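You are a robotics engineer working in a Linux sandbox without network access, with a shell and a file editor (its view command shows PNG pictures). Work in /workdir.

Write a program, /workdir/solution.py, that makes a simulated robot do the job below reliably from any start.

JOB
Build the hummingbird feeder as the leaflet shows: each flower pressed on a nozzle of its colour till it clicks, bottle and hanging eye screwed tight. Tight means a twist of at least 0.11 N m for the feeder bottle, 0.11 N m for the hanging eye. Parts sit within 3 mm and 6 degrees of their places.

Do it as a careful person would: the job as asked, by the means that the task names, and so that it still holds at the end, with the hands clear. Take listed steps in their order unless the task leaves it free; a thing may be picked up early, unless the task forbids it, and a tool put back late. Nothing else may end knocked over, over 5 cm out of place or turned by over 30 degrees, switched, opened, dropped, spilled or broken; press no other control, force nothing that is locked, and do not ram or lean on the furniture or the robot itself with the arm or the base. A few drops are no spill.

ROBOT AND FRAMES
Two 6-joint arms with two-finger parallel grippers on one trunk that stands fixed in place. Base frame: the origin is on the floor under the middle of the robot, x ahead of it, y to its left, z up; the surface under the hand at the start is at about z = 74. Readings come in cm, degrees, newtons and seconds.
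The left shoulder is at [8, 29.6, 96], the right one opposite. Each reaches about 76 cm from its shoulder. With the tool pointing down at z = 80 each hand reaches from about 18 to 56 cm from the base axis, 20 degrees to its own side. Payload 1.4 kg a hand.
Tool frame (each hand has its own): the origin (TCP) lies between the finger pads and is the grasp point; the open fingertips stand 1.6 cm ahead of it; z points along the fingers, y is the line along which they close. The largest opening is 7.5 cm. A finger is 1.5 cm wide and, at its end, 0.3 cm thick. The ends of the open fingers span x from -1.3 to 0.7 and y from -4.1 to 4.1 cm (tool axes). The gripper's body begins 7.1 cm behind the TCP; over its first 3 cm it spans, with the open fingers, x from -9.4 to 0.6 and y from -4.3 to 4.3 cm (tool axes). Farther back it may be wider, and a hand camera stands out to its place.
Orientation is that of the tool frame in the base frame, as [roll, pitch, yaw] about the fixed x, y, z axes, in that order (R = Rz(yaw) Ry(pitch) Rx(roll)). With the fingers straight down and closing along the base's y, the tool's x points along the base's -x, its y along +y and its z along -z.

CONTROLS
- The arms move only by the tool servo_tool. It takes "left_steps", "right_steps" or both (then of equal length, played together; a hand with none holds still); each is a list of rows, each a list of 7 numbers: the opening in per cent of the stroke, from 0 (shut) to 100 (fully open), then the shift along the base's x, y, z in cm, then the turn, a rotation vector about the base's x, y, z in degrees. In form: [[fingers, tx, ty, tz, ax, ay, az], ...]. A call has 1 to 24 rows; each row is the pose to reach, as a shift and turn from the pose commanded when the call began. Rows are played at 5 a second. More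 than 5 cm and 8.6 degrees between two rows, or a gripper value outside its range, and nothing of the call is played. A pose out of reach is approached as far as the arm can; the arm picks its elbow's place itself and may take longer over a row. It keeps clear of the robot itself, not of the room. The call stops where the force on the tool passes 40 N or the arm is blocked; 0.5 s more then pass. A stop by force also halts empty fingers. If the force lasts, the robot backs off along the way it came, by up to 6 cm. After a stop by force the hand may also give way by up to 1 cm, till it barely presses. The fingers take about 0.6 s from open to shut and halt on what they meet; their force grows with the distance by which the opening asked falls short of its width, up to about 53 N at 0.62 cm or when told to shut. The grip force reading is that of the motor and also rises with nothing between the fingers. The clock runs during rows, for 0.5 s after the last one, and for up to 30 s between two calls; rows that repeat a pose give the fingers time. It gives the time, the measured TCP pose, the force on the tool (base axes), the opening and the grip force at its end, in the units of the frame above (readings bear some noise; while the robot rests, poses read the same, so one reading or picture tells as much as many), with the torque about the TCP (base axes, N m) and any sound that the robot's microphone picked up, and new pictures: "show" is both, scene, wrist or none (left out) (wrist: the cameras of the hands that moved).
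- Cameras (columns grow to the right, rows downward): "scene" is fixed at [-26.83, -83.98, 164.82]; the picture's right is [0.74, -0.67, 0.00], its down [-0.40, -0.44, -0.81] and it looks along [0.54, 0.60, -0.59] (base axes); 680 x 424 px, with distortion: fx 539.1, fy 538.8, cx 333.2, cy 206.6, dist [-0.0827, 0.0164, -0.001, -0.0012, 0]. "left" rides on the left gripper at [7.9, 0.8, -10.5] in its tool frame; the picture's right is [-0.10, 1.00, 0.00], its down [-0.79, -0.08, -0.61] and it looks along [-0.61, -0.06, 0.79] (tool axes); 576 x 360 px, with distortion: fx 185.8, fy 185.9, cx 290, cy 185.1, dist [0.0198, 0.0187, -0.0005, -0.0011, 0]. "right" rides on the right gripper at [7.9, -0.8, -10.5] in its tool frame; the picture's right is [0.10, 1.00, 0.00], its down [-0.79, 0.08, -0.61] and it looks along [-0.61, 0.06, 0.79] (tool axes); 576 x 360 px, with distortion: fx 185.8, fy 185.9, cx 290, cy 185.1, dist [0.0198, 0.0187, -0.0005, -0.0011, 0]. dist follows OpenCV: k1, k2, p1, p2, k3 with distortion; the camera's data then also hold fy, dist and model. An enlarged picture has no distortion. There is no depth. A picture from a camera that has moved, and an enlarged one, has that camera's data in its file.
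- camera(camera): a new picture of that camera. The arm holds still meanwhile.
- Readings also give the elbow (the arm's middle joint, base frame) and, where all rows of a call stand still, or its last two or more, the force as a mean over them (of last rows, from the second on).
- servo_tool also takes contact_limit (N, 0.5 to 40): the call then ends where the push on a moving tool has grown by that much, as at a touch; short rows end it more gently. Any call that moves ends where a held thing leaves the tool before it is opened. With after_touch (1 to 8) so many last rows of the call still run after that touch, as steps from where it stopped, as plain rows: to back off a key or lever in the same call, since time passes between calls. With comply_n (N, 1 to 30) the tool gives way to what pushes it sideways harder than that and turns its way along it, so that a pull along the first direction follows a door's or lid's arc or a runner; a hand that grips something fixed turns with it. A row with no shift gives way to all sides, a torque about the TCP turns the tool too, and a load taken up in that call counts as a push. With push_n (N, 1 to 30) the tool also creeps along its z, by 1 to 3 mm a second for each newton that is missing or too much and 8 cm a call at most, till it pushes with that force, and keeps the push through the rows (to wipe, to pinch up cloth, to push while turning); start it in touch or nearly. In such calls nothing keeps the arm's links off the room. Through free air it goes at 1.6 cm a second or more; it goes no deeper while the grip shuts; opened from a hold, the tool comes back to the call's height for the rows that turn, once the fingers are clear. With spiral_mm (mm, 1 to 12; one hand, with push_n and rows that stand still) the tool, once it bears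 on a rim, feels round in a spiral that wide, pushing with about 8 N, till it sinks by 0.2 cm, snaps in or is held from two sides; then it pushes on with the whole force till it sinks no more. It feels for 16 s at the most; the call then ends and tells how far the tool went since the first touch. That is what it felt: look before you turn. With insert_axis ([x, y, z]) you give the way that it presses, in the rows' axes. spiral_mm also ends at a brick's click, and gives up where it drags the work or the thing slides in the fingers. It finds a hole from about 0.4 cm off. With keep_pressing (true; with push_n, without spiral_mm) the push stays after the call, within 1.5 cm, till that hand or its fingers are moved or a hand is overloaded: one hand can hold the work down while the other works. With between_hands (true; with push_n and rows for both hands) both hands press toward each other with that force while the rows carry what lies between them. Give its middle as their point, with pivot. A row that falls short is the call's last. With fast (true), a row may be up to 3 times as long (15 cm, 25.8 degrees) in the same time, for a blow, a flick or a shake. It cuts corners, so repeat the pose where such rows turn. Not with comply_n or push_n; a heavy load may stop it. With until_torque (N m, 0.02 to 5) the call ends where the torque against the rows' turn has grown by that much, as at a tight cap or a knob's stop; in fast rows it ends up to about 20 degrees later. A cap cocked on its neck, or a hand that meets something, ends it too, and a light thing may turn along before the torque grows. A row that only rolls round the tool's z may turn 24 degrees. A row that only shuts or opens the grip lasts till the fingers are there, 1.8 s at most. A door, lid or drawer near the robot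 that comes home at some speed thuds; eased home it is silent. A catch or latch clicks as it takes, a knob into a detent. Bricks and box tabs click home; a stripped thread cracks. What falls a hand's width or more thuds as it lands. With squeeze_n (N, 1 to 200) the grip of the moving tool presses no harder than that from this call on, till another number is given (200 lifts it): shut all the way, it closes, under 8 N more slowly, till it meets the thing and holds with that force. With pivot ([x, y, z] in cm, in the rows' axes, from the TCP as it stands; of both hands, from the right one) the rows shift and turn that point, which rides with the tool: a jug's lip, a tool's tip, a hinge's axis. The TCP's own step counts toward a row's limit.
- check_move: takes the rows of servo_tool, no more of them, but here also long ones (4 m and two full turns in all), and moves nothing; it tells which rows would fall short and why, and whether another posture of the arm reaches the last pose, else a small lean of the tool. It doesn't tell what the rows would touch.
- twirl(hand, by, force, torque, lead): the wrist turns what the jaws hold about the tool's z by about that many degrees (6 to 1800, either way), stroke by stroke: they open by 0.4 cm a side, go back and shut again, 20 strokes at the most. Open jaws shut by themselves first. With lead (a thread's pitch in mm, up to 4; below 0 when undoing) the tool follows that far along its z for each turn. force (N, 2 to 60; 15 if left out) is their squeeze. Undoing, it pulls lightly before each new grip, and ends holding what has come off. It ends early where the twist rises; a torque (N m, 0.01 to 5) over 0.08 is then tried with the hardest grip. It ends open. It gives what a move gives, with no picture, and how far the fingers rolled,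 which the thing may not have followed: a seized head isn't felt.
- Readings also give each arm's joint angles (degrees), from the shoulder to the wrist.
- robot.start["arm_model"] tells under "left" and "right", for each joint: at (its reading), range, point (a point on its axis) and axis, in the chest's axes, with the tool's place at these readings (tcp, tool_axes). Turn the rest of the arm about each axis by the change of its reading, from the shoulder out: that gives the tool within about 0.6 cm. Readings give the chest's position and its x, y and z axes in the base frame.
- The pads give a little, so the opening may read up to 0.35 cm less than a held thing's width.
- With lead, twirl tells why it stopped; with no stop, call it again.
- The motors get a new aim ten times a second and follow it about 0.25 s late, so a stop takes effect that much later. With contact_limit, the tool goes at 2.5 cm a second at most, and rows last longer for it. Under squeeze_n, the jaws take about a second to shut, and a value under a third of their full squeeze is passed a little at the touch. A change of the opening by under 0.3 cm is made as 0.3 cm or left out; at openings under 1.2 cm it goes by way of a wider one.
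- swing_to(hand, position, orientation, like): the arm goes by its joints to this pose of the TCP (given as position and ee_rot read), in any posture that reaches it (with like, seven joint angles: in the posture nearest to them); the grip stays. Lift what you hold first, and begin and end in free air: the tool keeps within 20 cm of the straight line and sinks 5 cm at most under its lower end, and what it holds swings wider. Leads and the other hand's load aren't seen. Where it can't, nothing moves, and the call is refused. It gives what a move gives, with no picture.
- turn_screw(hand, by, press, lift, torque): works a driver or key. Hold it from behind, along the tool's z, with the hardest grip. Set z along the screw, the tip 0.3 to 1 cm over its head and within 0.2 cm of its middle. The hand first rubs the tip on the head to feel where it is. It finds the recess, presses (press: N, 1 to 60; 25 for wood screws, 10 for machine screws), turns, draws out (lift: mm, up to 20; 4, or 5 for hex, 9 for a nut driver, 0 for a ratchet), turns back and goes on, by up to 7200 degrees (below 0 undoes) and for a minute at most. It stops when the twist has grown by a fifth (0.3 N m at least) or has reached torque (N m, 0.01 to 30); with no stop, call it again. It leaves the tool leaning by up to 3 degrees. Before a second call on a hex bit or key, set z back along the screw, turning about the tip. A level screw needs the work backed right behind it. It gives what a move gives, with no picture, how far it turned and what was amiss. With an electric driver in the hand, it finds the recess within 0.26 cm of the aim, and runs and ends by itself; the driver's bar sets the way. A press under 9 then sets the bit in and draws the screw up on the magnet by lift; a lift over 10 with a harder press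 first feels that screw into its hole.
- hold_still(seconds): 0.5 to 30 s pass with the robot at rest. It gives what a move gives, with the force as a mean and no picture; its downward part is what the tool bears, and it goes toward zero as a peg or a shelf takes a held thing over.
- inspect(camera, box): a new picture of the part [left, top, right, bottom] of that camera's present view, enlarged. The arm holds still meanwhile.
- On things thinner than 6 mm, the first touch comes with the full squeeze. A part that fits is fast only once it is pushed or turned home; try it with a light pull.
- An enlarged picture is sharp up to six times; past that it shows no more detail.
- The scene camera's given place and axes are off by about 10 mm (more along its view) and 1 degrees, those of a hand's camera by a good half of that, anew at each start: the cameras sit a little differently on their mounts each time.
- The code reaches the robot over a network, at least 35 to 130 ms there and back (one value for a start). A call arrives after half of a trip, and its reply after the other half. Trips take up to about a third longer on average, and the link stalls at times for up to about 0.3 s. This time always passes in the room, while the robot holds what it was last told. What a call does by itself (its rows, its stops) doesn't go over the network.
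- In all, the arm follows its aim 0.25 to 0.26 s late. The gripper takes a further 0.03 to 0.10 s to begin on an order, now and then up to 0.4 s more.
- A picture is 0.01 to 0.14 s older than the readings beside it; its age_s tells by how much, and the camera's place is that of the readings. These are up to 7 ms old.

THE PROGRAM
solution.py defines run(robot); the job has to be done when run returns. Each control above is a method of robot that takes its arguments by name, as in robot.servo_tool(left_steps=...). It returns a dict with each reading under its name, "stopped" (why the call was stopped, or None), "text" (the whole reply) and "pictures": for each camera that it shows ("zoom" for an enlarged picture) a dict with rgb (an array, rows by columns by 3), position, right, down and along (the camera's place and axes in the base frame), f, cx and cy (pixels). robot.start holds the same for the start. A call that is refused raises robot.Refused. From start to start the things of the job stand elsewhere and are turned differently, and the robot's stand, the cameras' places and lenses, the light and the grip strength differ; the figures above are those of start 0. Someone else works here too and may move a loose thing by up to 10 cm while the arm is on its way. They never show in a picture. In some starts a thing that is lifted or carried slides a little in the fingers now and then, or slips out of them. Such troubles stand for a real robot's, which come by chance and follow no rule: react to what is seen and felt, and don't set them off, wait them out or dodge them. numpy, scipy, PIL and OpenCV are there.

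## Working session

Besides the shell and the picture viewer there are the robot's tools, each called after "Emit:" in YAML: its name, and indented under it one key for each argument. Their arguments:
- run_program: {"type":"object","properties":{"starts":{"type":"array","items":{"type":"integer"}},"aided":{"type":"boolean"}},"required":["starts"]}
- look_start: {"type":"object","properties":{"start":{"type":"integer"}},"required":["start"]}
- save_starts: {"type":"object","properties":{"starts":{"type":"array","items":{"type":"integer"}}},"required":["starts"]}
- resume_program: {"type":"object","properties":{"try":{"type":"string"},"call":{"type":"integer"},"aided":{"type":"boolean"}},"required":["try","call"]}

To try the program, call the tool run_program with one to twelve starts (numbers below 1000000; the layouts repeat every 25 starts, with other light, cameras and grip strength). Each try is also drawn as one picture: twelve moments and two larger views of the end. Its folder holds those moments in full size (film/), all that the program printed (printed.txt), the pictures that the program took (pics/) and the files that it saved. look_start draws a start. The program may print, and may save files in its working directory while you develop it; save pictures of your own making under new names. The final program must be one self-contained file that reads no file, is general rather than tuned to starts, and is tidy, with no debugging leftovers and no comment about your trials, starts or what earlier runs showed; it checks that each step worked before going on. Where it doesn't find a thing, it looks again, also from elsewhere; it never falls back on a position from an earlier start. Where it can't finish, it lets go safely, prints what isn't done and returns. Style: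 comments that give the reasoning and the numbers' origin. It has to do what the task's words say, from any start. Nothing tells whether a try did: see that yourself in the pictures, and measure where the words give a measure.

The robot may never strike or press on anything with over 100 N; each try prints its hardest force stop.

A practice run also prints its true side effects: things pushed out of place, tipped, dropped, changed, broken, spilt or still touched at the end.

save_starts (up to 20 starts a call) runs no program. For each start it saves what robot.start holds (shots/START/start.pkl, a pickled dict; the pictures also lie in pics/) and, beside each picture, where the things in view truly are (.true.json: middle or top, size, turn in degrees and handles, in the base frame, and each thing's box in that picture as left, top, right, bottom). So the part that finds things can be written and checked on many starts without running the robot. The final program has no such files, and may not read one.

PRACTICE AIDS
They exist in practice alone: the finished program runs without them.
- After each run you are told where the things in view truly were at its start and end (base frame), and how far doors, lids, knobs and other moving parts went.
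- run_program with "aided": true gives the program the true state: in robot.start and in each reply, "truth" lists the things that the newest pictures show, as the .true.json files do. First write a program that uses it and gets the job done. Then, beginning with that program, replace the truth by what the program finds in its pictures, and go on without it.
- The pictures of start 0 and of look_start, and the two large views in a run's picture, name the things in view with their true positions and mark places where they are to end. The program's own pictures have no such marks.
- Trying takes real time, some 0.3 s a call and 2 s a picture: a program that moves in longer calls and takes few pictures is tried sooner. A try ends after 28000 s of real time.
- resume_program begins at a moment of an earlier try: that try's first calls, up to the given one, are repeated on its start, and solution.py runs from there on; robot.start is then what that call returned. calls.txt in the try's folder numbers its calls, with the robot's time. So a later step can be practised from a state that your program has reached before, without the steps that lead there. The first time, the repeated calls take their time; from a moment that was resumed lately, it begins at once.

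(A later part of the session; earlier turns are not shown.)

```bash
cd /workdir; cat src/80_assembly.py
```

```text
# ------------------------------------------------------ building the feeder

# For each part on the feeder: the height of its seat on its host, how far above that it is clear
# of the host, and how far above it the post, nozzle or stem meets its hole. All from the shapes.
SEATS = {COVER: (2.62, 2.85, 2.8), YELLOW_FLOWER: (.4, .9, .86), WHITE_FLOWER: (.4, .9, .86), BOTTLE: (4.4, 1.1, 1.02),
         HOOD: (10.35, 6.3, 4.4), CUP: (13.75, 2.9, 2.8), EYE: (15.8, .85, .8)}
# Where the tries aim, along and across the scene camera's line of sight; its errors are mostly along it.
PECKS = [(0, 0), (0, 0), (-.17, 0), (.17, 0), (0, -.17), (0, .17), (-.32, 0), (.32, 0)]
# The turn that takes each thread from its start to its stop.
THREADS = {BOTTLE: 900, EYE: 1090}
STROKE_ROLL = 106
# The twist in N m that counts as tight: the 0.11 asked for, and twice the error of its reading.
TIGHT = 0.15
# The least score of a sighting right on a part's seat, where little else can be.
SEATED_SCORE = 1.25
# Pressing and turning move the feeder by a cm or two. If it is further off its site, someone has moved it.
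DRIFT = 3
TRIES = 14


class Assembly(Handling):

    def __init__(self, robot):
        super().__init__(robot)
        self.turned = {BOTTLE: 0, EYE: 0}
        self.running = {BOTTLE: [], EYE: []}
        self.mounting = None

    def choose_site(self):
        """The place for the feeder that has the fewest things in its way."""
        def cost(spot):
            crowd = sum((1000 if thing is self.dish else 20) + SITE_RADIUS - gap
                        for thing, gap in self.gaps_round(spot).items() if gap < SITE_RADIUS)
            return crowd + abs(self.right.distance(spot) - 33) + 0.5 * self.left.distance(spot)

        # Nearer than this, the command for a hard push on the near nozzles would lie in the platform.
        spots = grid(np.arange(30.5, 36), np.arange(-14, 0), [TABLE_Z])
        spots = spots[(np.abs(self.right.distance(spots) - 32.5) < 2.5) & (self.left.distance(spots) < 46.5)]
        self.site = min(spots, key=cost)

    def gaps_round(self, spot):
        return {t: length((apply(t.pose(), t.part.skin) - spot)[:, :2]).min() for t in self.things
                if t.found and t.parent is None and t is not self.basin}

    def way_to_site(self):
        return (self.site - self.basin.place) * [1, 1, 0]

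    def place_basin(self):
        if self.site is None:
            self.choose_site()
        for _ in range(10):
            thing, gap = min(self.gaps_round(self.site).items(), key=lambda item: item[1])
            if gap < SITE_RADIUS - 1 and thing is not self.dish:
                self.fetch(thing)
        if length(self.way_to_site()) > 1.5:
            goal = Goal(None, spun(pose(self.site)))
            self.set_down(self.take(self.basin, goal), goal)
            self.jostle(0.3)
        if length(self.way_to_site()) > 1.5:
            raise Trouble('the basin is not where it was to go')

    def goal_for(self, thing, host, slants, places=((0, 0, 0),)):
        """The goal of a part's seats on its host; a screwed part is brought to the start of its thread."""
        z, clear, catch = SEATS[thing.part]
        start = catch if thing.part in THREADS else 0
        seats = [seat for place in places for seat in spun(pose([*place[:2], z + start]), 10)]
        return Goal(host, seats, clear - start, slants)

    def see_feeder(self, arm):
        """Measure the feeder and the held part together, from the hand and from the scene camera."""
        feeder, held = self.family(self.basin), [arm.held] if arm.held else []
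        points = np.vstack([apply(t.pose(), t.part.skin) for t in feeder + held])
        views = self.picture(arm.camera), self.picture(self.scene, points)
        for _ in range(2):
            seen = [thing for view in views for thing in self.measure_all(view, feeder + held)]
            if set(seen) & set(feeder):
                return seen
            self.jostle(1.5)
        self.basin.lose()
        raise Trouble('the feeder is not where it was')

    def jostle(self, shift):
        """Allow for the feeder having slid on the table, and the cover on the basin."""
        self.basin.unsettle(on_table(shift, 0))
        if self.cover.parent is self.basin:
            self.cover.unsettle([.04, .04, 0, 0, 0, 8 * shift])

    def offset(self, arm, goal, seat):
        """Where the held part is from its seat: how far beside the seat's axis, and how far up it."""
        height = (arm.held.place - goal.pose(seat)[:3, 3]) @ goal.host.pose()[:3, 2]
        return arm.held.place - goal.pose(seat, height)[:3, 3] + height * UP

    def align(self, arm, goal, seat, aim):
        """Hold the part right over its seat, with its hole just clear of the post, nozzle or stem."""
        _, clear, catch = SEATS[arm.held.part]
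        near = goal.clear - (clear - catch) + 0.65
        for k in range(8):
            self.see_feeder(arm)
            offset = self.offset(arm, goal, seat) - aim
            miss = length(offset[:2])
            if miss > 3:
                raise Trouble('the feeder stands otherwise than it did')
            if k and miss < max(0.1, 0.04 * k) and offset[2] < near + 1:
                return
            # The hood's skirt comes down round the stem only when it is roughly in place.
            arm.settle(shifted(self.holding(arm, goal, seat, near if miss < 1 else goal.clear + 0.6), aim), -UP, 0.08)
            arm.refuge = self.holding(arm, goal, seat, goal.clear + 1.6)[:3, 3]
            self.see_held(arm, 0.2)
        raise Trouble(f'the {arm.held.name} does not come to rest over its seat')

    def mount(self, thing, goal, lower, sure):
        """Aim a part at its post, nozzle or stem and `lower` it until that says that it is on; returns the arm.

        Its height is then known to within `sure`. A part that may be fast on the feeder is let go
        there whatever goes wrong, or the hand would carry the feeder off.
        """
        arm = self.take(thing, goal)
        arm.home, self.mounting = False, (thing, goal)
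        seat = self.carry(arm, goal)
        try:
            for peck in PECKS:
                aim = rz(heading(self.site - self.scene.place)) @ [*peck, 0]
                self.see_held(arm)
                self.align(arm, goal, seat, aim)
                self.jostle(0.1)
                arm.home = lower(arm, goal, seat, aim)
                if arm.home:
                    return arm
                arm.slide(self.holding(arm, goal, seat, goal.clear + 1))
                self.jostle(0.2)
            raise Trouble(f'the {thing.name} does not find its hole')
        finally:
            if arm.home:
                turn = rz(heading((inverse(goal.host.pose()) @ thing.pose())[:3, 0]))
                self.let_go(arm, thing, goal.host, pose(seat[:3, 3], turn), [.06, .06, sure, 1, 1, 3])
                self.jostle(0.3)
                arm.withdraw()

    def height_of(self, arm, thing):
        """How far a part on the feeder is seen above its seat."""
        for _ in range(2):
            seen = [thing in self.see_feeder(arm)] + [self.look(camera, thing) for camera in (arm.camera, self.scene)]
            if any(seen):
                return thing.local()[2, 3] - SEATS[thing.part][0]
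            thing.unsettle([.2, .2, .8, 4, 4, 15])
        thing.lose()
        raise Trouble(f'the {thing.name} is not on the feeder')

    def slip_on(self, arm, goal, seat, aim):
        catch = SEATS[arm.held.part][2]
        arm.descend(shifted(self.holding(arm, goal, seat, catch - 1), aim), 0.3)
        if self.offset(arm, goal, seat)[2] > catch - 0.5:
            return False
        # From here the post or stem leads it.
        arm.descend(shifted(arm.pose(), (-0.2 - self.offset(arm, goal, seat)[2]) * UP), 0.5)
        return self.offset(arm, goal, seat)[2] < 0.6

    def stack(self, thing, host):
        """Lower the cover over the post, or the hood or the cup over the stem."""
        arm = max(self.arms, key=lambda arm: arm.place[0])
        if thing.parent is not host:
            arm = self.mount(thing, self.goal_for(thing, host, (-22, 55)), self.slip_on, 0.25)
        if abs(self.height_of(arm, thing)) > 0.35:
            raise Trouble(f'the {thing.name} is not down on its seat')

    def free_nozzles(self, part):
        taken = [flower.local()[:2, 3] for flower in self.flowers if flower.parent is self.cover]
        places = [nozzle_place(k) for k in range(part is WHITE_FLOWER, 6, 2)]
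        return [place for place in places if all(length(place[:2] - other) > 2 for other in taken)]

    def tell_nozzles(self):
        """A flower is pressed on for good, so look from more places if the nozzles' colours are not yet seen."""
        for arm, lookout in itertools.product(self.arms[::-1], LOOKOUTS):
            if not self.nozzles_told and self.look_out(arm, lookout):
                self.see_feeder(arm)
        if not self.nozzles_told:
            self.cover.lose()
            raise Trouble('no nozzles are seen on the basin')

    def straighten(self, arm, goal, seat):
        """A flower that has turned in the fingers jams on its nozzle, so turn the hand till it is upright again."""
        arm.relax()
        self.jostle(0.3)
        self.see_held(arm, 2.5)
        self.see_feeder(arm)
        if not self.choose_seat(arm, arm.held, arm.held.local(), arm.gap, Goal(goal.host, [seat])):
            raise Trouble(f'the {arm.held.name} has turned too far in the fingers')
        arm.slide(self.holding(arm, goal, seat, self.offset(arm, goal, seat)[2]), 0.3, LIGHT_PUSH, eased=True)

    def press_on(self, arm, goal, seat, aim):
        """Push the flower down its nozzle, harder and harder until it clicks; nothing else shows that it is fast."""
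        arm.slide(shifted(self.holding(arm, goal, seat, 0.2), aim), 0.3, push=5)
        for push in (11, 17, 23, 29):
            if arm.home or self.offset(arm, goal, seat)[2] > 0.6:
                break
            arm.slide(arm.pose(), 0.5, push)
            if not arm.home:
                self.straighten(arm, goal, seat)
        return arm.home

    def fit_flower(self, part, count):
        """Press flowers of one colour on their nozzles until `count` of them are on."""
        loose = [flower for flower in self.flowers if flower.part is part and flower.parent is None]
        if 3 - len(loose) >= count:
            return
        if length(self.way_to_site()) > DRIFT:
            self.place_basin()
        if self.cover.parent is not self.basin:
            self.stack(self.cover, self.basin)
        self.tell_nozzles()
        flower = min(loose, key=lambda flower: min(arm.distance(flower.place) for arm in self.arms))
        # Held at more of a slant, it would turn in the fingers when pressed.
        goal = self.goal_for(flower, self.cover, (-12, 22), self.free_nozzles(part))
        self.see_feeder(self.mount(flower, goal, self.press_on, 0.03))

    def arc(self, arm, axis, until, step):
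        """Joint readings that turn the upright tool about an upright axis as far as the roll `until`."""
        T, path = arm.pose(), []
        T = pose(axis) @ pose(R=turn_onto(T[:3, 2], -UP)) @ pose(-axis) @ T
        for k in range(40):
            q = arm.joints(pose(axis, rz(step * k)) @ pose(-axis) @ T)
            if k and (q[5] - until) * step > 0:
                break
            path.append(q)
        return path

    def regrip(self, arm, thing):
        """Take a part that sits on its thread from above, with the wrist turned far back."""
        def best_grasp():
            options = [(arm.joints(grasp.T)[5], grasp) for grasp in grasps(thing, [0])]
            return max((option for option in options if option[0] < STROKE_ROLL + 3), key=lambda option: option[0])

        def in_hand(grasp):
            return length(arm.place - grasp.T[:3, 3]) < 1.2 and angle_between(arm.pose()[:3, 2], -UP) < 8

        roll, grasp = best_grasp()
        if in_hand(grasp):
            arm.grip(2 * thing.part.radius + 2.2)
            arm.follow(self.arc(arm, apply(thing.pose(), grasp.point), roll, 18), fast=True)
            if not self.measure_all(self.picture(arm.camera), self.family(thing)):
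                self.see_feeder(arm)
            grasp = best_grasp()[1]
        if in_hand(grasp):
            arm.settle(shifted(grasp.T, 0.3 * UP), -UP, 0.15)
        else:
            if arm.refuge is not None:
                arm.withdraw()
            self.take_turn(arm)
            arm.opening = min(FULL_GAP, 2 * thing.part.radius + 1.8)
            self.hover(arm, grasp)
        self.close_on(arm, grasp)

    def shove(self, arm):
        """Slide a feeder that has been moved back to its site, by the part held on its thread; true if so."""
        start, stand = arm.pose(), self.basin.pose()
        for shift in (self.way_to_site(), 0.6 * self.way_to_site()):
            if length(shift) > DRIFT and leeway(arm.joints(shifted(start, shift), 1, 0)) > -3:
                arm.slide(shifted(start, shift), 0.6, LIGHT_PUSH, eased=True)
                self.basin.put(None, shifted(stand, (arm.place - start[:3, 3]) * [1, 1, 0]), on_table(0.5, 0))
                return True
        return False

    def wind(self, arm, thing, push):
        """Turn the held part clockwise as far as the wrist goes; returns the twists read."""
        path, twists = self.arc(arm, apply(thing.pose(), GRIPS[thing.part][0][0] * UP), -STROKE_ROLL, -7), []
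        arm.follow(path[:1], 1, push)
        for first in range(1, len(path), 6):
            arm.follow(path[first:first + 6], 3, push)
            twists.append(arm.twist)
        self.turned[thing.part] += 7 * (len(path) - 1)
        return twists

    def stroke(self, arm, thing, host, push):
        """Grip a part anew, wind it on and let go of it on its thread, whatever happens; returns the twists read."""
        for shoved in (False, True):
            self.regrip(arm, thing)
            try:
                if shoved or not self.shove(arm):
                    return self.wind(arm, thing, push)
            finally:
                z, _, catch = SEATS[thing.part]
                z += catch * max(0, 1 - self.turned[thing.part] / THREADS[thing.part])
                turn = rz(heading((inverse(host.pose()) @ thing.pose())[:3, 0]))
                self.let_go(arm, thing, host, pose(z * UP, turn), [.03, .03, .15, .3, .3, 4])
                self.jostle(0.35)

    def touch_on(self, arm, goal, seat, aim):
        """Set the part on its thread's start and move it a little: if the thread has taken, the feeder comes along.

        The start of a thread holds a pull of about 3 N, enough for the basin but not for the whole
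        feeder. So the bottle is lifted, and the eye is moved sideways, where a loose one slides on the stem.
        """
        arm.home, T = True, shifted(self.holding(arm, goal, seat, 0), aim)
        for push in (0, LIGHT_PUSH):
            arm.slide(T, 0.25, push, eased=True)
        T, stand, level = arm.pose(), self.basin.pose(), self.offset(arm, goal, seat)[2]
        if arm.held is self.eye:
            aside = unit(T[:3, 1] * [1, 1, 0])
            arm.slide(shifted(T, np.copysign(1.3, aside @ self.way_to_site()) * aside), 0.3, LIGHT_PUSH, eased=True)
        else:
            arm.slide(shifted(T, 1.2 * UP), 0.4, 0, eased=True)
        self.basin.unsettle([.4, .4, .5 * (arm.held is self.bottle), 1, 1, 0])
        try:
            self.see_feeder(arm)
            arm.home = length(self.offset(arm, goal, seat) - level * UP) < 0.4
        finally:
            self.basin.put(None, shifted(stand, (self.basin.place - stand[:3, 3]) * [1, 1, 0]), on_table(0.3, 0))
            if arm.home:
                arm.descend(self.holding(arm, goal, seat, level - 0.1), 0.4)
        if arm.home:
            self.shove(arm)
        return arm.home

    def tighten(self, arm, thing, host):
        """Turn a part stroke by stroke; returns the twist that it took in the last one.

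        The feeder is held by its friction on the table alone, so it turns along once the thread is
        tight, at a twist that grows with the push: about 0.01 N m for each N. Nothing can strip.
        """
        part, twist = thing.part, 0.0
        while self.turned[part] < THREADS[part] - 60:
            early = self.turned[part] < THREADS[part] - 400
            self.running[part] += self.stroke(arm, thing, host, 10) * early
        for push in (20, 24, 27, 30):
            if twist < TIGHT:
                # What the joints' own friction adds to the reading is known from the easy turns.
                twist = np.median(self.stroke(arm, thing, host, push)) - np.median(self.running[part])
        return twist

    def screw(self, thing, host):
        """Screw the bottle on the post, or the eye on the stem."""
        arm, part = self.right, thing.part
        if thing.parent is not host:
            # The bottle is stood up first; the lying eye can only be brought from the side.
            goal = self.goal_for(thing, host, (-12, 12) if part is BOTTLE else (-88, 88))
            self.turned[part], self.running[part] = 0, []
            self.height_of(self.mount(thing, goal, self.touch_on, 0.1), thing)
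        # From now on the feeder's turn on the table is not known, and no longer matters.
        for rider in self.flowers + [self.cover]:
            rider.tracked = False
        twist = self.tighten(arm, thing, host)
        arm.grip(2 * part.radius + 2.2)
        arm.refuge = arm.place + GRIPS[part][0][3] * UP
        arm.withdraw()
        thing.unsettle([0, 0, .4, 0, 0, 0])
        height = self.height_of(arm, thing)
        if twist < TIGHT or height > 0.35:
            raise Trouble(f'the {thing.name} takes {twist:.2f} N m and is {height:.1f} cm above its seat')
        print(f'The {thing.name} is tight, at {twist:.2f} N m.')

    def cover_risen(self):
        """A jolt of the feeder can throw the loose cover up on the bottle's cap; its flowers then show a cm higher."""
        view = self.picture(self.scene, apply(self.basin.pose(), BASIN.skin))
        self.measure_all(view, self.family(self.basin))
        return self.colour_fits(view, 1).max() > max(0.8, self.colour_fits(view).max() + 0.1)

    def free_hands(self):
        """Take the hands back from whatever they touch, and put down what they hold."""
        for arm in self.arms:
            if arm.held is not None:
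                with contextlib.suppress(Trouble):  # the fingers meet if the thing is gone
                    arm.grip(0)
            if arm.refuge is not None:
                arm.relax()
                if arm.held is None:
                    arm.grip(max(arm.opening, arm.gap + 1.2, 3))
                arm.withdraw()
        for arm in self.arms:
            if arm.held is not None:
                self.update(self.picture(arm.camera))
                self.sweep(self.scene)
                self.put_away(arm)

    def put_away(self, arm):
        """Put the held thing on the table: in a steady rest if the grip allows one, else with the least fall."""
        thing, leaning = arm.held, []
        for hand in (pose(R=hand_axes(0, tilt)) for tilt in TILTS):
            T = hand @ thing.local()
            lowest = min(apply(T, thing.part.skin)[:, 2].min(), apply(hand, finger_points(FULL_GAP))[:, 2].min() - 0.4)
            leaning.append(pose((TABLE_Z + T[2, 3] - lowest) * UP, rz(-heading(T[:3, 2])) @ T[:3, :3]))
        for rest in steady_rests(thing.part) + sorted(leaning, key=lambda rest: apply(rest, thing.about)[2]):
            goal = self.berths(thing, rest)
            if self.choose_seat(arm, thing, thing.local(), arm.gap, goal):
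                return self.set_down(arm, goal, rest)
        raise Trouble(f'no place is found for the {thing.name}')

    def look_on_seat(self, camera, thing, goal):
        """A part that has left the hand may have dropped over its post or stem."""
        T = goal.pose(goal.seats[0])
        view = self.picture(camera, apply(T, thing.part.skin))
        score, U, _ = sighting(view, thing.part, pose(T[2, 3] * UP), apply(T, thing.about), self.bodies(camera))
        if score > SEATED_SCORE and length(np.subtract(*view.pixels([U[:3, 3], T[:3, 3]]))) < view.scale(T[:3, 3]):
            turn = rz(heading((inverse(goal.host.pose()) @ U)[:3, 0]))
            thing.put(goal.host, pose(goal.seats[0][:3, 3], turn), [.06, .06, .4, 1, 1, 10])

    def recover(self):
        """After a failure: hands back and empty, and every part found again."""
        self.nozzles_told = False
        self.free_hands()
        for camera in [arm.camera for arm in self.arms if arm.place[0] > 22] + [self.scene]:
            if camera is not self.scene:
                self.update(self.picture(camera))
            if self.mounting and self.mounting[0] in self.missing() and self.mounting[0] not in self.flowers:
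                self.look_on_seat(camera, *self.mounting)
        self.sweep(self.scene)
        self.hunt()

    def steps(self):
        """The leaflet's steps, in its order."""
        return [('finding the parts', self.survey),
                ('basin', self.place_basin),
                ('cover', self.stack, self.cover, self.basin),
                *[(f'{part.name} {count}', self.fit_flower, part, count)
                  for part in (YELLOW_FLOWER, WHITE_FLOWER) for count in (1, 2, 3)],
                ('bottle', self.screw, self.bottle, self.basin),
                ('hood', self.stack, self.hood, self.bottle),
                ('ant cup', self.stack, self.cup, self.bottle),
                ('hanging eye', self.screw, self.eye, self.bottle)]

    def attempt(self, name, step, *arguments):
        """Do a step, trying again after each failure; false if it cannot be done."""
        vain_hunts = 0
        for tries in range(TRIES):
            self.whim = 4.0 * tries
            try:
                if tries:
                    self.recover()
                step(*arguments)
                return True
            except (Trouble, self.robot.Refused, np.linalg.LinAlgError) as trouble:
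                print(f'{name}: {trouble}')
                vain_hunts += isinstance(trouble, Gone)
            if vain_hunts == 2:
                break
        return False

    def clear_hands(self):
        for tries in range(3):
            self.whim = 10.0 * tries
            try:
                self.free_hands()
                for arm in sorted(self.arms, key=lambda arm: -arm.place[0]):
                    self.park(arm)
                return
            except Trouble as trouble:
                print(f'clearing the hands: {trouble}')


def run(robot):
    job = Assembly(robot)
    steps = job.steps()
    while steps and job.attempt(*steps[0]):
        steps.pop(0)
    job.clear_hands()
    if steps:
        print('Not done: ' + ', '.join(step[0] for step in steps))
    else:
        print('Not done: the cover has risen from the basin.' if job.cover_risen() else 'The feeder is built.')
```

```bash
cd /workdir; cat dev/sum; cat dev/rg; cat dev/final; cat dev/mk; dev/sum 059 | cut -c1-400; ls runs/059_start523 | head -30
```

```text
#!/bin/bash
for d in /workdir/runs/$1_*; do f=$d/log.txt
echo "== $(basename $d) snaps $(grep -c "'heard': 'snap" $f) other-sounds[$(grep -o "'heard': '[a-z ,]*'" $f | grep -v "'snap'" | sort | uniq -c | tr -s ' \n' ' ')] twist $(grep -o "twist [0-9.-]*" $f | cut -d' ' -f2 | tr '\n' ' ') False $(grep -c "False off" $f) turned $(grep -c "cover turned" $f) $(grep -x "risen\|seated" $f) draws $(grep -c "\] draw " $f) pinch $(grep -c "\] pinch " $f)"
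grep -n "^[a-z 0-9]*: " $f | cut -c1-160; grep "servo_tool [^N]" $f | grep -v "^stat" | cut -c1-160
done
#!/bin/bash
# rg RUN lo hi [width]
awk -v lo=$2 -v hi=$3 'match($0,/^ +(fit)?\[[0-9]+\]/){n=substr($0,RSTART,RLENGTH); gsub(/[^0-9]/,"",n); if(n+0>=lo && n+0<=hi) print}' /workdir/runs/$1*/log.txt | cut -c1-${4:-170}
#!/bin/bash
cd /workdir; cat src/*.py > solution.py; python3 -c "import ast;ast.parse(open('solution.py').read())"; wc -l solution.py
#!/bin/bash
cd /workdir; cat src/*.py dev/harness.py dev/h2.py dev/$1 > solution.py; python3 -m pyflakes solution.py 2>/dev/null | grep -v "redefinition" ; python3 -c "import ast;ast.parse(open('solution.py').read())"
== 059_start512 snaps 6 other-sounds[] twist 0.170 0.210  False 0 turned 0 seated draws 0 pinch 0
167:basin: the basin is not where it was
185:basin: the basin is not where it was
211:basin: the basin is not where it was
229:basin: the basin is not where it was
257:basin: the right hand did not get where it should
== 059_start513 snaps 6 other-sounds[] twist 0.230 0.195  False 0 turned 0 seated draws 0 pinch 0
131:basin: the basin is not where it was
== 059_start514 snaps 6 other-sounds[] twist 0.200 0.210  False 3 turned 1 seated draws 0 pinch 0
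565:white flower 2: the white flower is not where it was
720:white flower 3: the white flower is not where it was
== 059_start515 snaps 6 other-sounds[] twist 0.175 0.220  False 0 turned 1 seated draws 0 pinch 0
== 059_start516 snaps 6 other-sounds[] twist 0.225 0.240  False 0 turned 1 seated draws 1 pinch 0
705:white flower 3: the white flower is not where it was
746:white flower 3: the white flower is not where it was
== 059_start517 snaps 6 other-sounds[] twist 0.170 0.210  False 0 turned 0 seated draws 0 pinch 0
1096:hanging eye: the hanging eye cannot be brought to its place as it is held
== 059_start518 snaps 6 other-sounds[] twist 0.180 0.270  False 1 turned 0 seated draws 0 pinch 0
262:yellow flower 1: the yellow flower is not where it was
352:yellow flower 2: the fingers met something beside the yellow flower
1324:hanging eye: the right hand was stopped: stopped in row 1 (right hand): the held thing left the tool; the commanded pose is now the measured one
   [600] servo_tool stopped in row 1 (right hand): the held thing left the tool; the commanded pose is now the measured one {}
== 059_start519 snaps 6 other-sounds[] twist 0.240 0.250  False 4 turned 1 seated draws 0 pinch 0
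== 059_start520 snaps 6 other-sounds[] twist 0.240 0.170  False 2 turned 1 seated draws 0 pinch 0
1046:hood: the hood is not where it was
== 059_start521 snaps 6 other-sounds[] twist 0.195 0.180  False 0 turned 0 seated draws 0 pinch 0
491:white flower 2: the fingers met something beside the white flower
== 059_start522 snaps 6 other-sounds[] twist 0.205 0.210  False 5 turned 1 seated draws 0 pinch 0
1018:bottle: the bottle is not where it was
== 059_start523 snaps 6 other-sounds[] twist 0.180 0.170  False 7 turned 1 seated draws 0 pinch 0
185:cover: the cover is not where it was
409:yellow flower 3: the left hand was held back by 2.1 cm
calls.txt
cp_ant_cup.pkl
cp_basin.pkl
cp_bottle.pkl
cp_cover.pkl
cp_finding_the_parts.pkl
cp_hanging_eye.pkl
cp_hood.pkl
cp_white_flower_1.pkl
cp_white_flower_2.pkl
cp_white_flower_3.pkl
cp_yellow_flower_1.pkl
cp_yellow_flower_2.pkl
cp_yellow_flower_3.pkl
film
film.png
lags.pkl
log.txt
ov
pics
printed.txt
shots.pkl
solution.py
```

```bash
cd /workdir; cat dev/harness.py; cat dev/f1.py
```

```text
# ================= development harness (never part of the final program) =================
import pickle, time, os, traceback, sys
np.set_printoptions(precision=2, suppress=True, linewidth=200)
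PARTS={'basin':BASIN,'cover':COVER,'hood':HOOD,'bottle':BOTTLE,'cup':CUP,'eye':EYE,'dish':DISH}
def true_part(t):
    n=t['name'].split()[-1]
    if n=='flower': return WHITE_FLOWER if 'white' in t['name'] else YELLOW_FLOWER
    return PARTS.get(n)
def true_pose(t):
    n=t['name'].split()[-1]
    R=rz(t['yaw']-(90 if n=='eye' else 18 if n=='flower' else 0))@ry(t['tilt'])
    return pose(np.array(t['centre'])-R@[0,0,t['size'][2]/2],R)
class Tap:
    def __init__(s,robot,n=0): s.r,s.start,s.n,s.truth,s.clock,s.last=robot,robot.start,n,robot.start.get('truth'),0,robot.start
    def __getattr__(s,name):
        if name.startswith('__') or name=='r': raise AttributeError(name)
        if name=='Refused': return s.r.Refused
        f=getattr(s.r,name)
        def call(**kw):
            t=time.time(); r=f(**kw); s.n+=1; assert s.n<1700,'too many calls'; STAT[name]=STAT.get(name,np.zeros(2))+[1,time.time()-t]
            if r.get('truth'): s.truth=r['truth']
            s.clock=r.get('clock',s.clock); s.last=r if 'left_force' in r or 'right_force' in r else s.last
            extra={k:v for k,v in r.items() if not k.startswith(('left_','right_','chest','clock','pictures','text','truth','stopped','taken')) and 'stops so far' not in k and 'stops so far' not in str(v) and 'times; it' not in k and 'joints allow' not in k}
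            if name in('twirl','hold_still'):
                h=kw.get('hand','right'); print(f'   [{s.n}]',{k:v for k,v in kw.items() if 'steps' not in k},'z',r[h+'_position'][2],'F',r[h+'_force'],'T',r[h+'_torque'],'gap',r[h+'_finger_gap'],r[h+'_finger_force'])
            if r.get('stopped') or extra: print(f'   [{s.n}] {name}',r.get('stopped'),extra)
            return r
        return call
    def __getstate__(s): return dict(n=s.n)
STAT={}; LAGS=[]; SHOTS=[]; VERBOSE=[True]; TRACE=[True]
def overlay(view,fits,label):
    k=2 if view.focal[0]<300 else 1
    im=cv2.resize(view.raw[...,::-1],None,fx=k,fy=k,interpolation=cv2.INTER_CUBIC)
    for U,ok in fits:
        for u,o in zip(U,ok): cv2.circle(im,(int(((u[0]+.5)*k-.5)*16),int(((u[1]+.5)*k-.5)*16)),14,(0,255,0) if o else (255,0,255),-1,cv2.LINE_AA,4)
    cv2.putText(im,label,(4,16),0,.55,(0,255,255),1); return im
def install(tap):
    os.makedirs('ov',exist_ok=True)
    v0=View.__init__; f0=Fit.__init__
    def vinit(s,picture,camera):
        v0(s,picture,camera); s.raw=picture['rgb']; s.picture=picture; s.n=tap.n; s.marks=[]
    def finit(s,view,solids,about,expected,doubt,others,seen=None):
        t=time.time(); f0(s,view,solids,about,expected,doubt,others,seen); STAT['fit']=STAT.get('fit',np.zeros(2))+[1,time.time()-t]
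        name=next((p.name for p in (*PARTS.values(),YELLOW_FLOWER,WHITE_FLOWER) if p.solids is solids),'fingers')
        if s.count and seen is None and view.camera.name and sys._getframe(1).f_code.co_name=='match': SHOTS.append(dict(n=view.n,cam=view.camera.name,C=view.T.copy(),name=name,expected=expected,doubt=doubt,T=s.T,quality=s.quality,count=s.count,about=about,others=[(next((p.name for p in (*PARTS.values(),YELLOW_FLOWER,WHITE_FLOWER) if p.solids is b),None) or [(type(k).__name__,k.colour,getattr(k,'corners',None),getattr(k,'profile',None),getattr(k,'T',None)) for k in b],T) for b,T in others]))
        quiet=sys._getframe(1).f_code.co_name=='fit_near'
        if s.count and not quiet:
            o=s.outline()
            if len(o):
                U=view.pixels(apply(s.T,o.local)); E,w=o.edges(U,2.); view.marks.append((U,(length(E-U)<s.tolerance*1.3)&(w>.3)))
                cv2.imwrite(f'ov/{view.n:04d}.jpg',overlay(view,view.marks,f'{view.n} {view.camera.name}'))
        if VERBOSE[0] and not quiet: print(f'      fit[{view.n}] {view.camera.name} {name} n{s.count} q{s.quality:.2f} s{s.surprise:.1f} d{s.change} sd{np.sqrt(np.diag(doubt))[:3]} -> {np.sqrt(np.diag(s.covariance))[:3] if s.count else 0}')
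    s0=Arm.send
    def send(s,poses,ways=0,**o):
        s0(s,poses,ways,**o); r=tap.last; LAGS.append((tap.n,s.side,s.q,s.command,s.aim,ways,s.slack.copy(),sys._getframe(1).f_locals.get('push','x'),sys._getframe(2).f_code.co_name))
        if TRACE[0]:
            h=s.side; d=change_between(poses[-1],forward(h,s.q))
            print(f'   [{tap.n}] {h[0]} n{len(poses)} at{s.place} off{d[:3]} F{r[h+"_force"]} T{r[h+"_torque"]} g{s.gap}',o or '',r.get('heard') or '')
    Arm.send=send
    r0=Bench.route
    def route(s,arm,T,w):
        t=time.time(); way=r0(s,arm,T,w); STAT['route']=STAT.get('route',np.zeros(2))+[1,time.time()-t]
        if way is None or len(way)>1: print('   route',w,round(time.time()-t,1),way and (len(way),[forward(arm.side,q)[:3,3].astype(int).tolist() for q in way[::5]]))
        return way
    Bench.route=route
    View.__init__=vinit; Fit.__init__=finit
def seed(job,tap,noise=.7):
    """start from the truth, blurred"""
    rng=np.random.default_rng(0); free=[t for t in job.things if not t.known]
    for t in tap.truth:
        part=true_part(t)
        if part is None:
            continue
        if any(k.part is part and k.known and length(k.middle-t['centre'])<3.5 for k in job.things): continue
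        th=next((k for k in free if k.part is part),None)
        if th: free.remove(th); th.put(None,shifted(true_pose(t),np.r_[rng.normal(size=2)*noise,0]),on_table(1.,6) if part is not EYE else [1,1,.05,2,2,6])
def compare(job,tap):
    for t in tap.truth:
        part=true_part(t); c=[k for k in job.things if k.part is part and k.known]
        if c:
            k=min(c,key=lambda k:length(k.middle-t['centre'])); print('   ',k.name,'true',t['centre'],t['yaw'],t['tilt'],'err',k.middle-apply(true_pose(t),k.about),'axis',round(angle_between(k.pose()[:3,2],true_pose(t)[:3,2]),1))
def show_truth(tap,*names):
    print('   truth:','; '.join(f"{t['name']} {t['centre']} y{t['yaw']} t{t['tilt']}" for t in tap.truth or [] if any(n in t['name'] for n in names)))
def snap(job,tap,label,camera=None,points=None):
    v=job.picture(camera or job.scene,points); cv2.imwrite(f'ov/{v.n:04d}.jpg',overlay(v,[],f'{v.n} {label}')); return v
def freeze(job):
    for v in job.lenses.values(): v.rgb=v.tints=v.raw=None
    for a in job.arms: a.reply={k:v for k,v in a.reply.items() if k!='pictures'}
def state_of(job):
    def ref(o): return None if o is None else ('arm',o.side) if isinstance(o,Arm) else ('thing',job.things.index(o))
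    def plain(o): return {k:v for k,v in vars(o).items() if k in('q','opening','slack','bias','way','command','aim','gap','T','own','rests')}
    return dict(x=job.beliefs.x,P=job.beliefs.P,scene=job.scene.T,extra={k:v for k,v in vars(job).items() if isinstance(v,(int,float,bool,str,np.ndarray))},
        arms=[(plain(a),a.camera.T,ref(a.held)) for a in job.arms],things=[(plain(t),ref(t.parent),{k:v for k,v in vars(t).items() if isinstance(v,(int,float,bool))}) for t in job.things])
def restore(job,S):
    def deref(r): return None if r is None else getattr(job,r[1]) if r[0]=='arm' else job.things[r[1]]
    job.beliefs.x,job.beliefs.P,job.scene.T=S['x'],S['P'],S['scene']
    if len(S['things'])==12: job.dish.own=job.beliefs.add(np.zeros(6))
    pass; vars(job).update(S['extra'])
    for a,(d,T,h) in zip(job.arms,S['arms']): vars(a).update(d); a.aim=d.get('aim',a.q); a.camera.T=T; a.held=deref(h)
    for t,(d,p,e) in zip(job.things,S['things']): vars(t).update(d); vars(t).update(e); t.parent=deref(p); t.T=np.eye(4) if t.T is None else t.T
def checkpoint(job,tap,name):
    S=state_of(job); S['n']=tap.n; S['pictures']=job.first_pictures
    pickle.dump(S,open(f'cp_{name}.pkl','wb')); print(f'CHECKPOINT {name} call {tap.n} clock {tap.clock}')
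def begin(robot,cls,resume=None):
    tap=Tap(robot); install(tap)
    if resume:
        S=pickle.load(open(resume,'rb')); tap.start=dict(robot.start); tap.start['pictures']=S['pictures']; tap.n=S['n']
        for side in SIDE:
            for k,v in (('_torque',[0,0,0]),('_ee_rot',[180,0,180]),('_position',[30,20*SIDE[side],96]),('_finger_gap',7.5)): tap.start.setdefault(side+k,v)
    job=cls(tap); job.first_pictures=tap.start['pictures']
    if resume: restore(job,S)
    return job,tap
def run(robot):
    import sys
    t=time.time(); out=sys.stdout; sys.stdout=open('log.txt','w',buffering=1); err=''
    try: experiment(robot)
    except Exception: err=traceback.format_exc()[-900:]; print(err)
    print('stat',{k:v.round().tolist() for k,v in STAT.items()},'real',round(time.time()-t))
    pickle.dump([k for k in SHOTS if k['count']],open('shots.pkl','wb'))
    pickle.dump(LAGS,open('lags.pkl','wb'))
    sys.stdout=out; print(err or ''.join(open('log.txt').readlines()[-2:]))
def experiment(robot): whole(robot)
```

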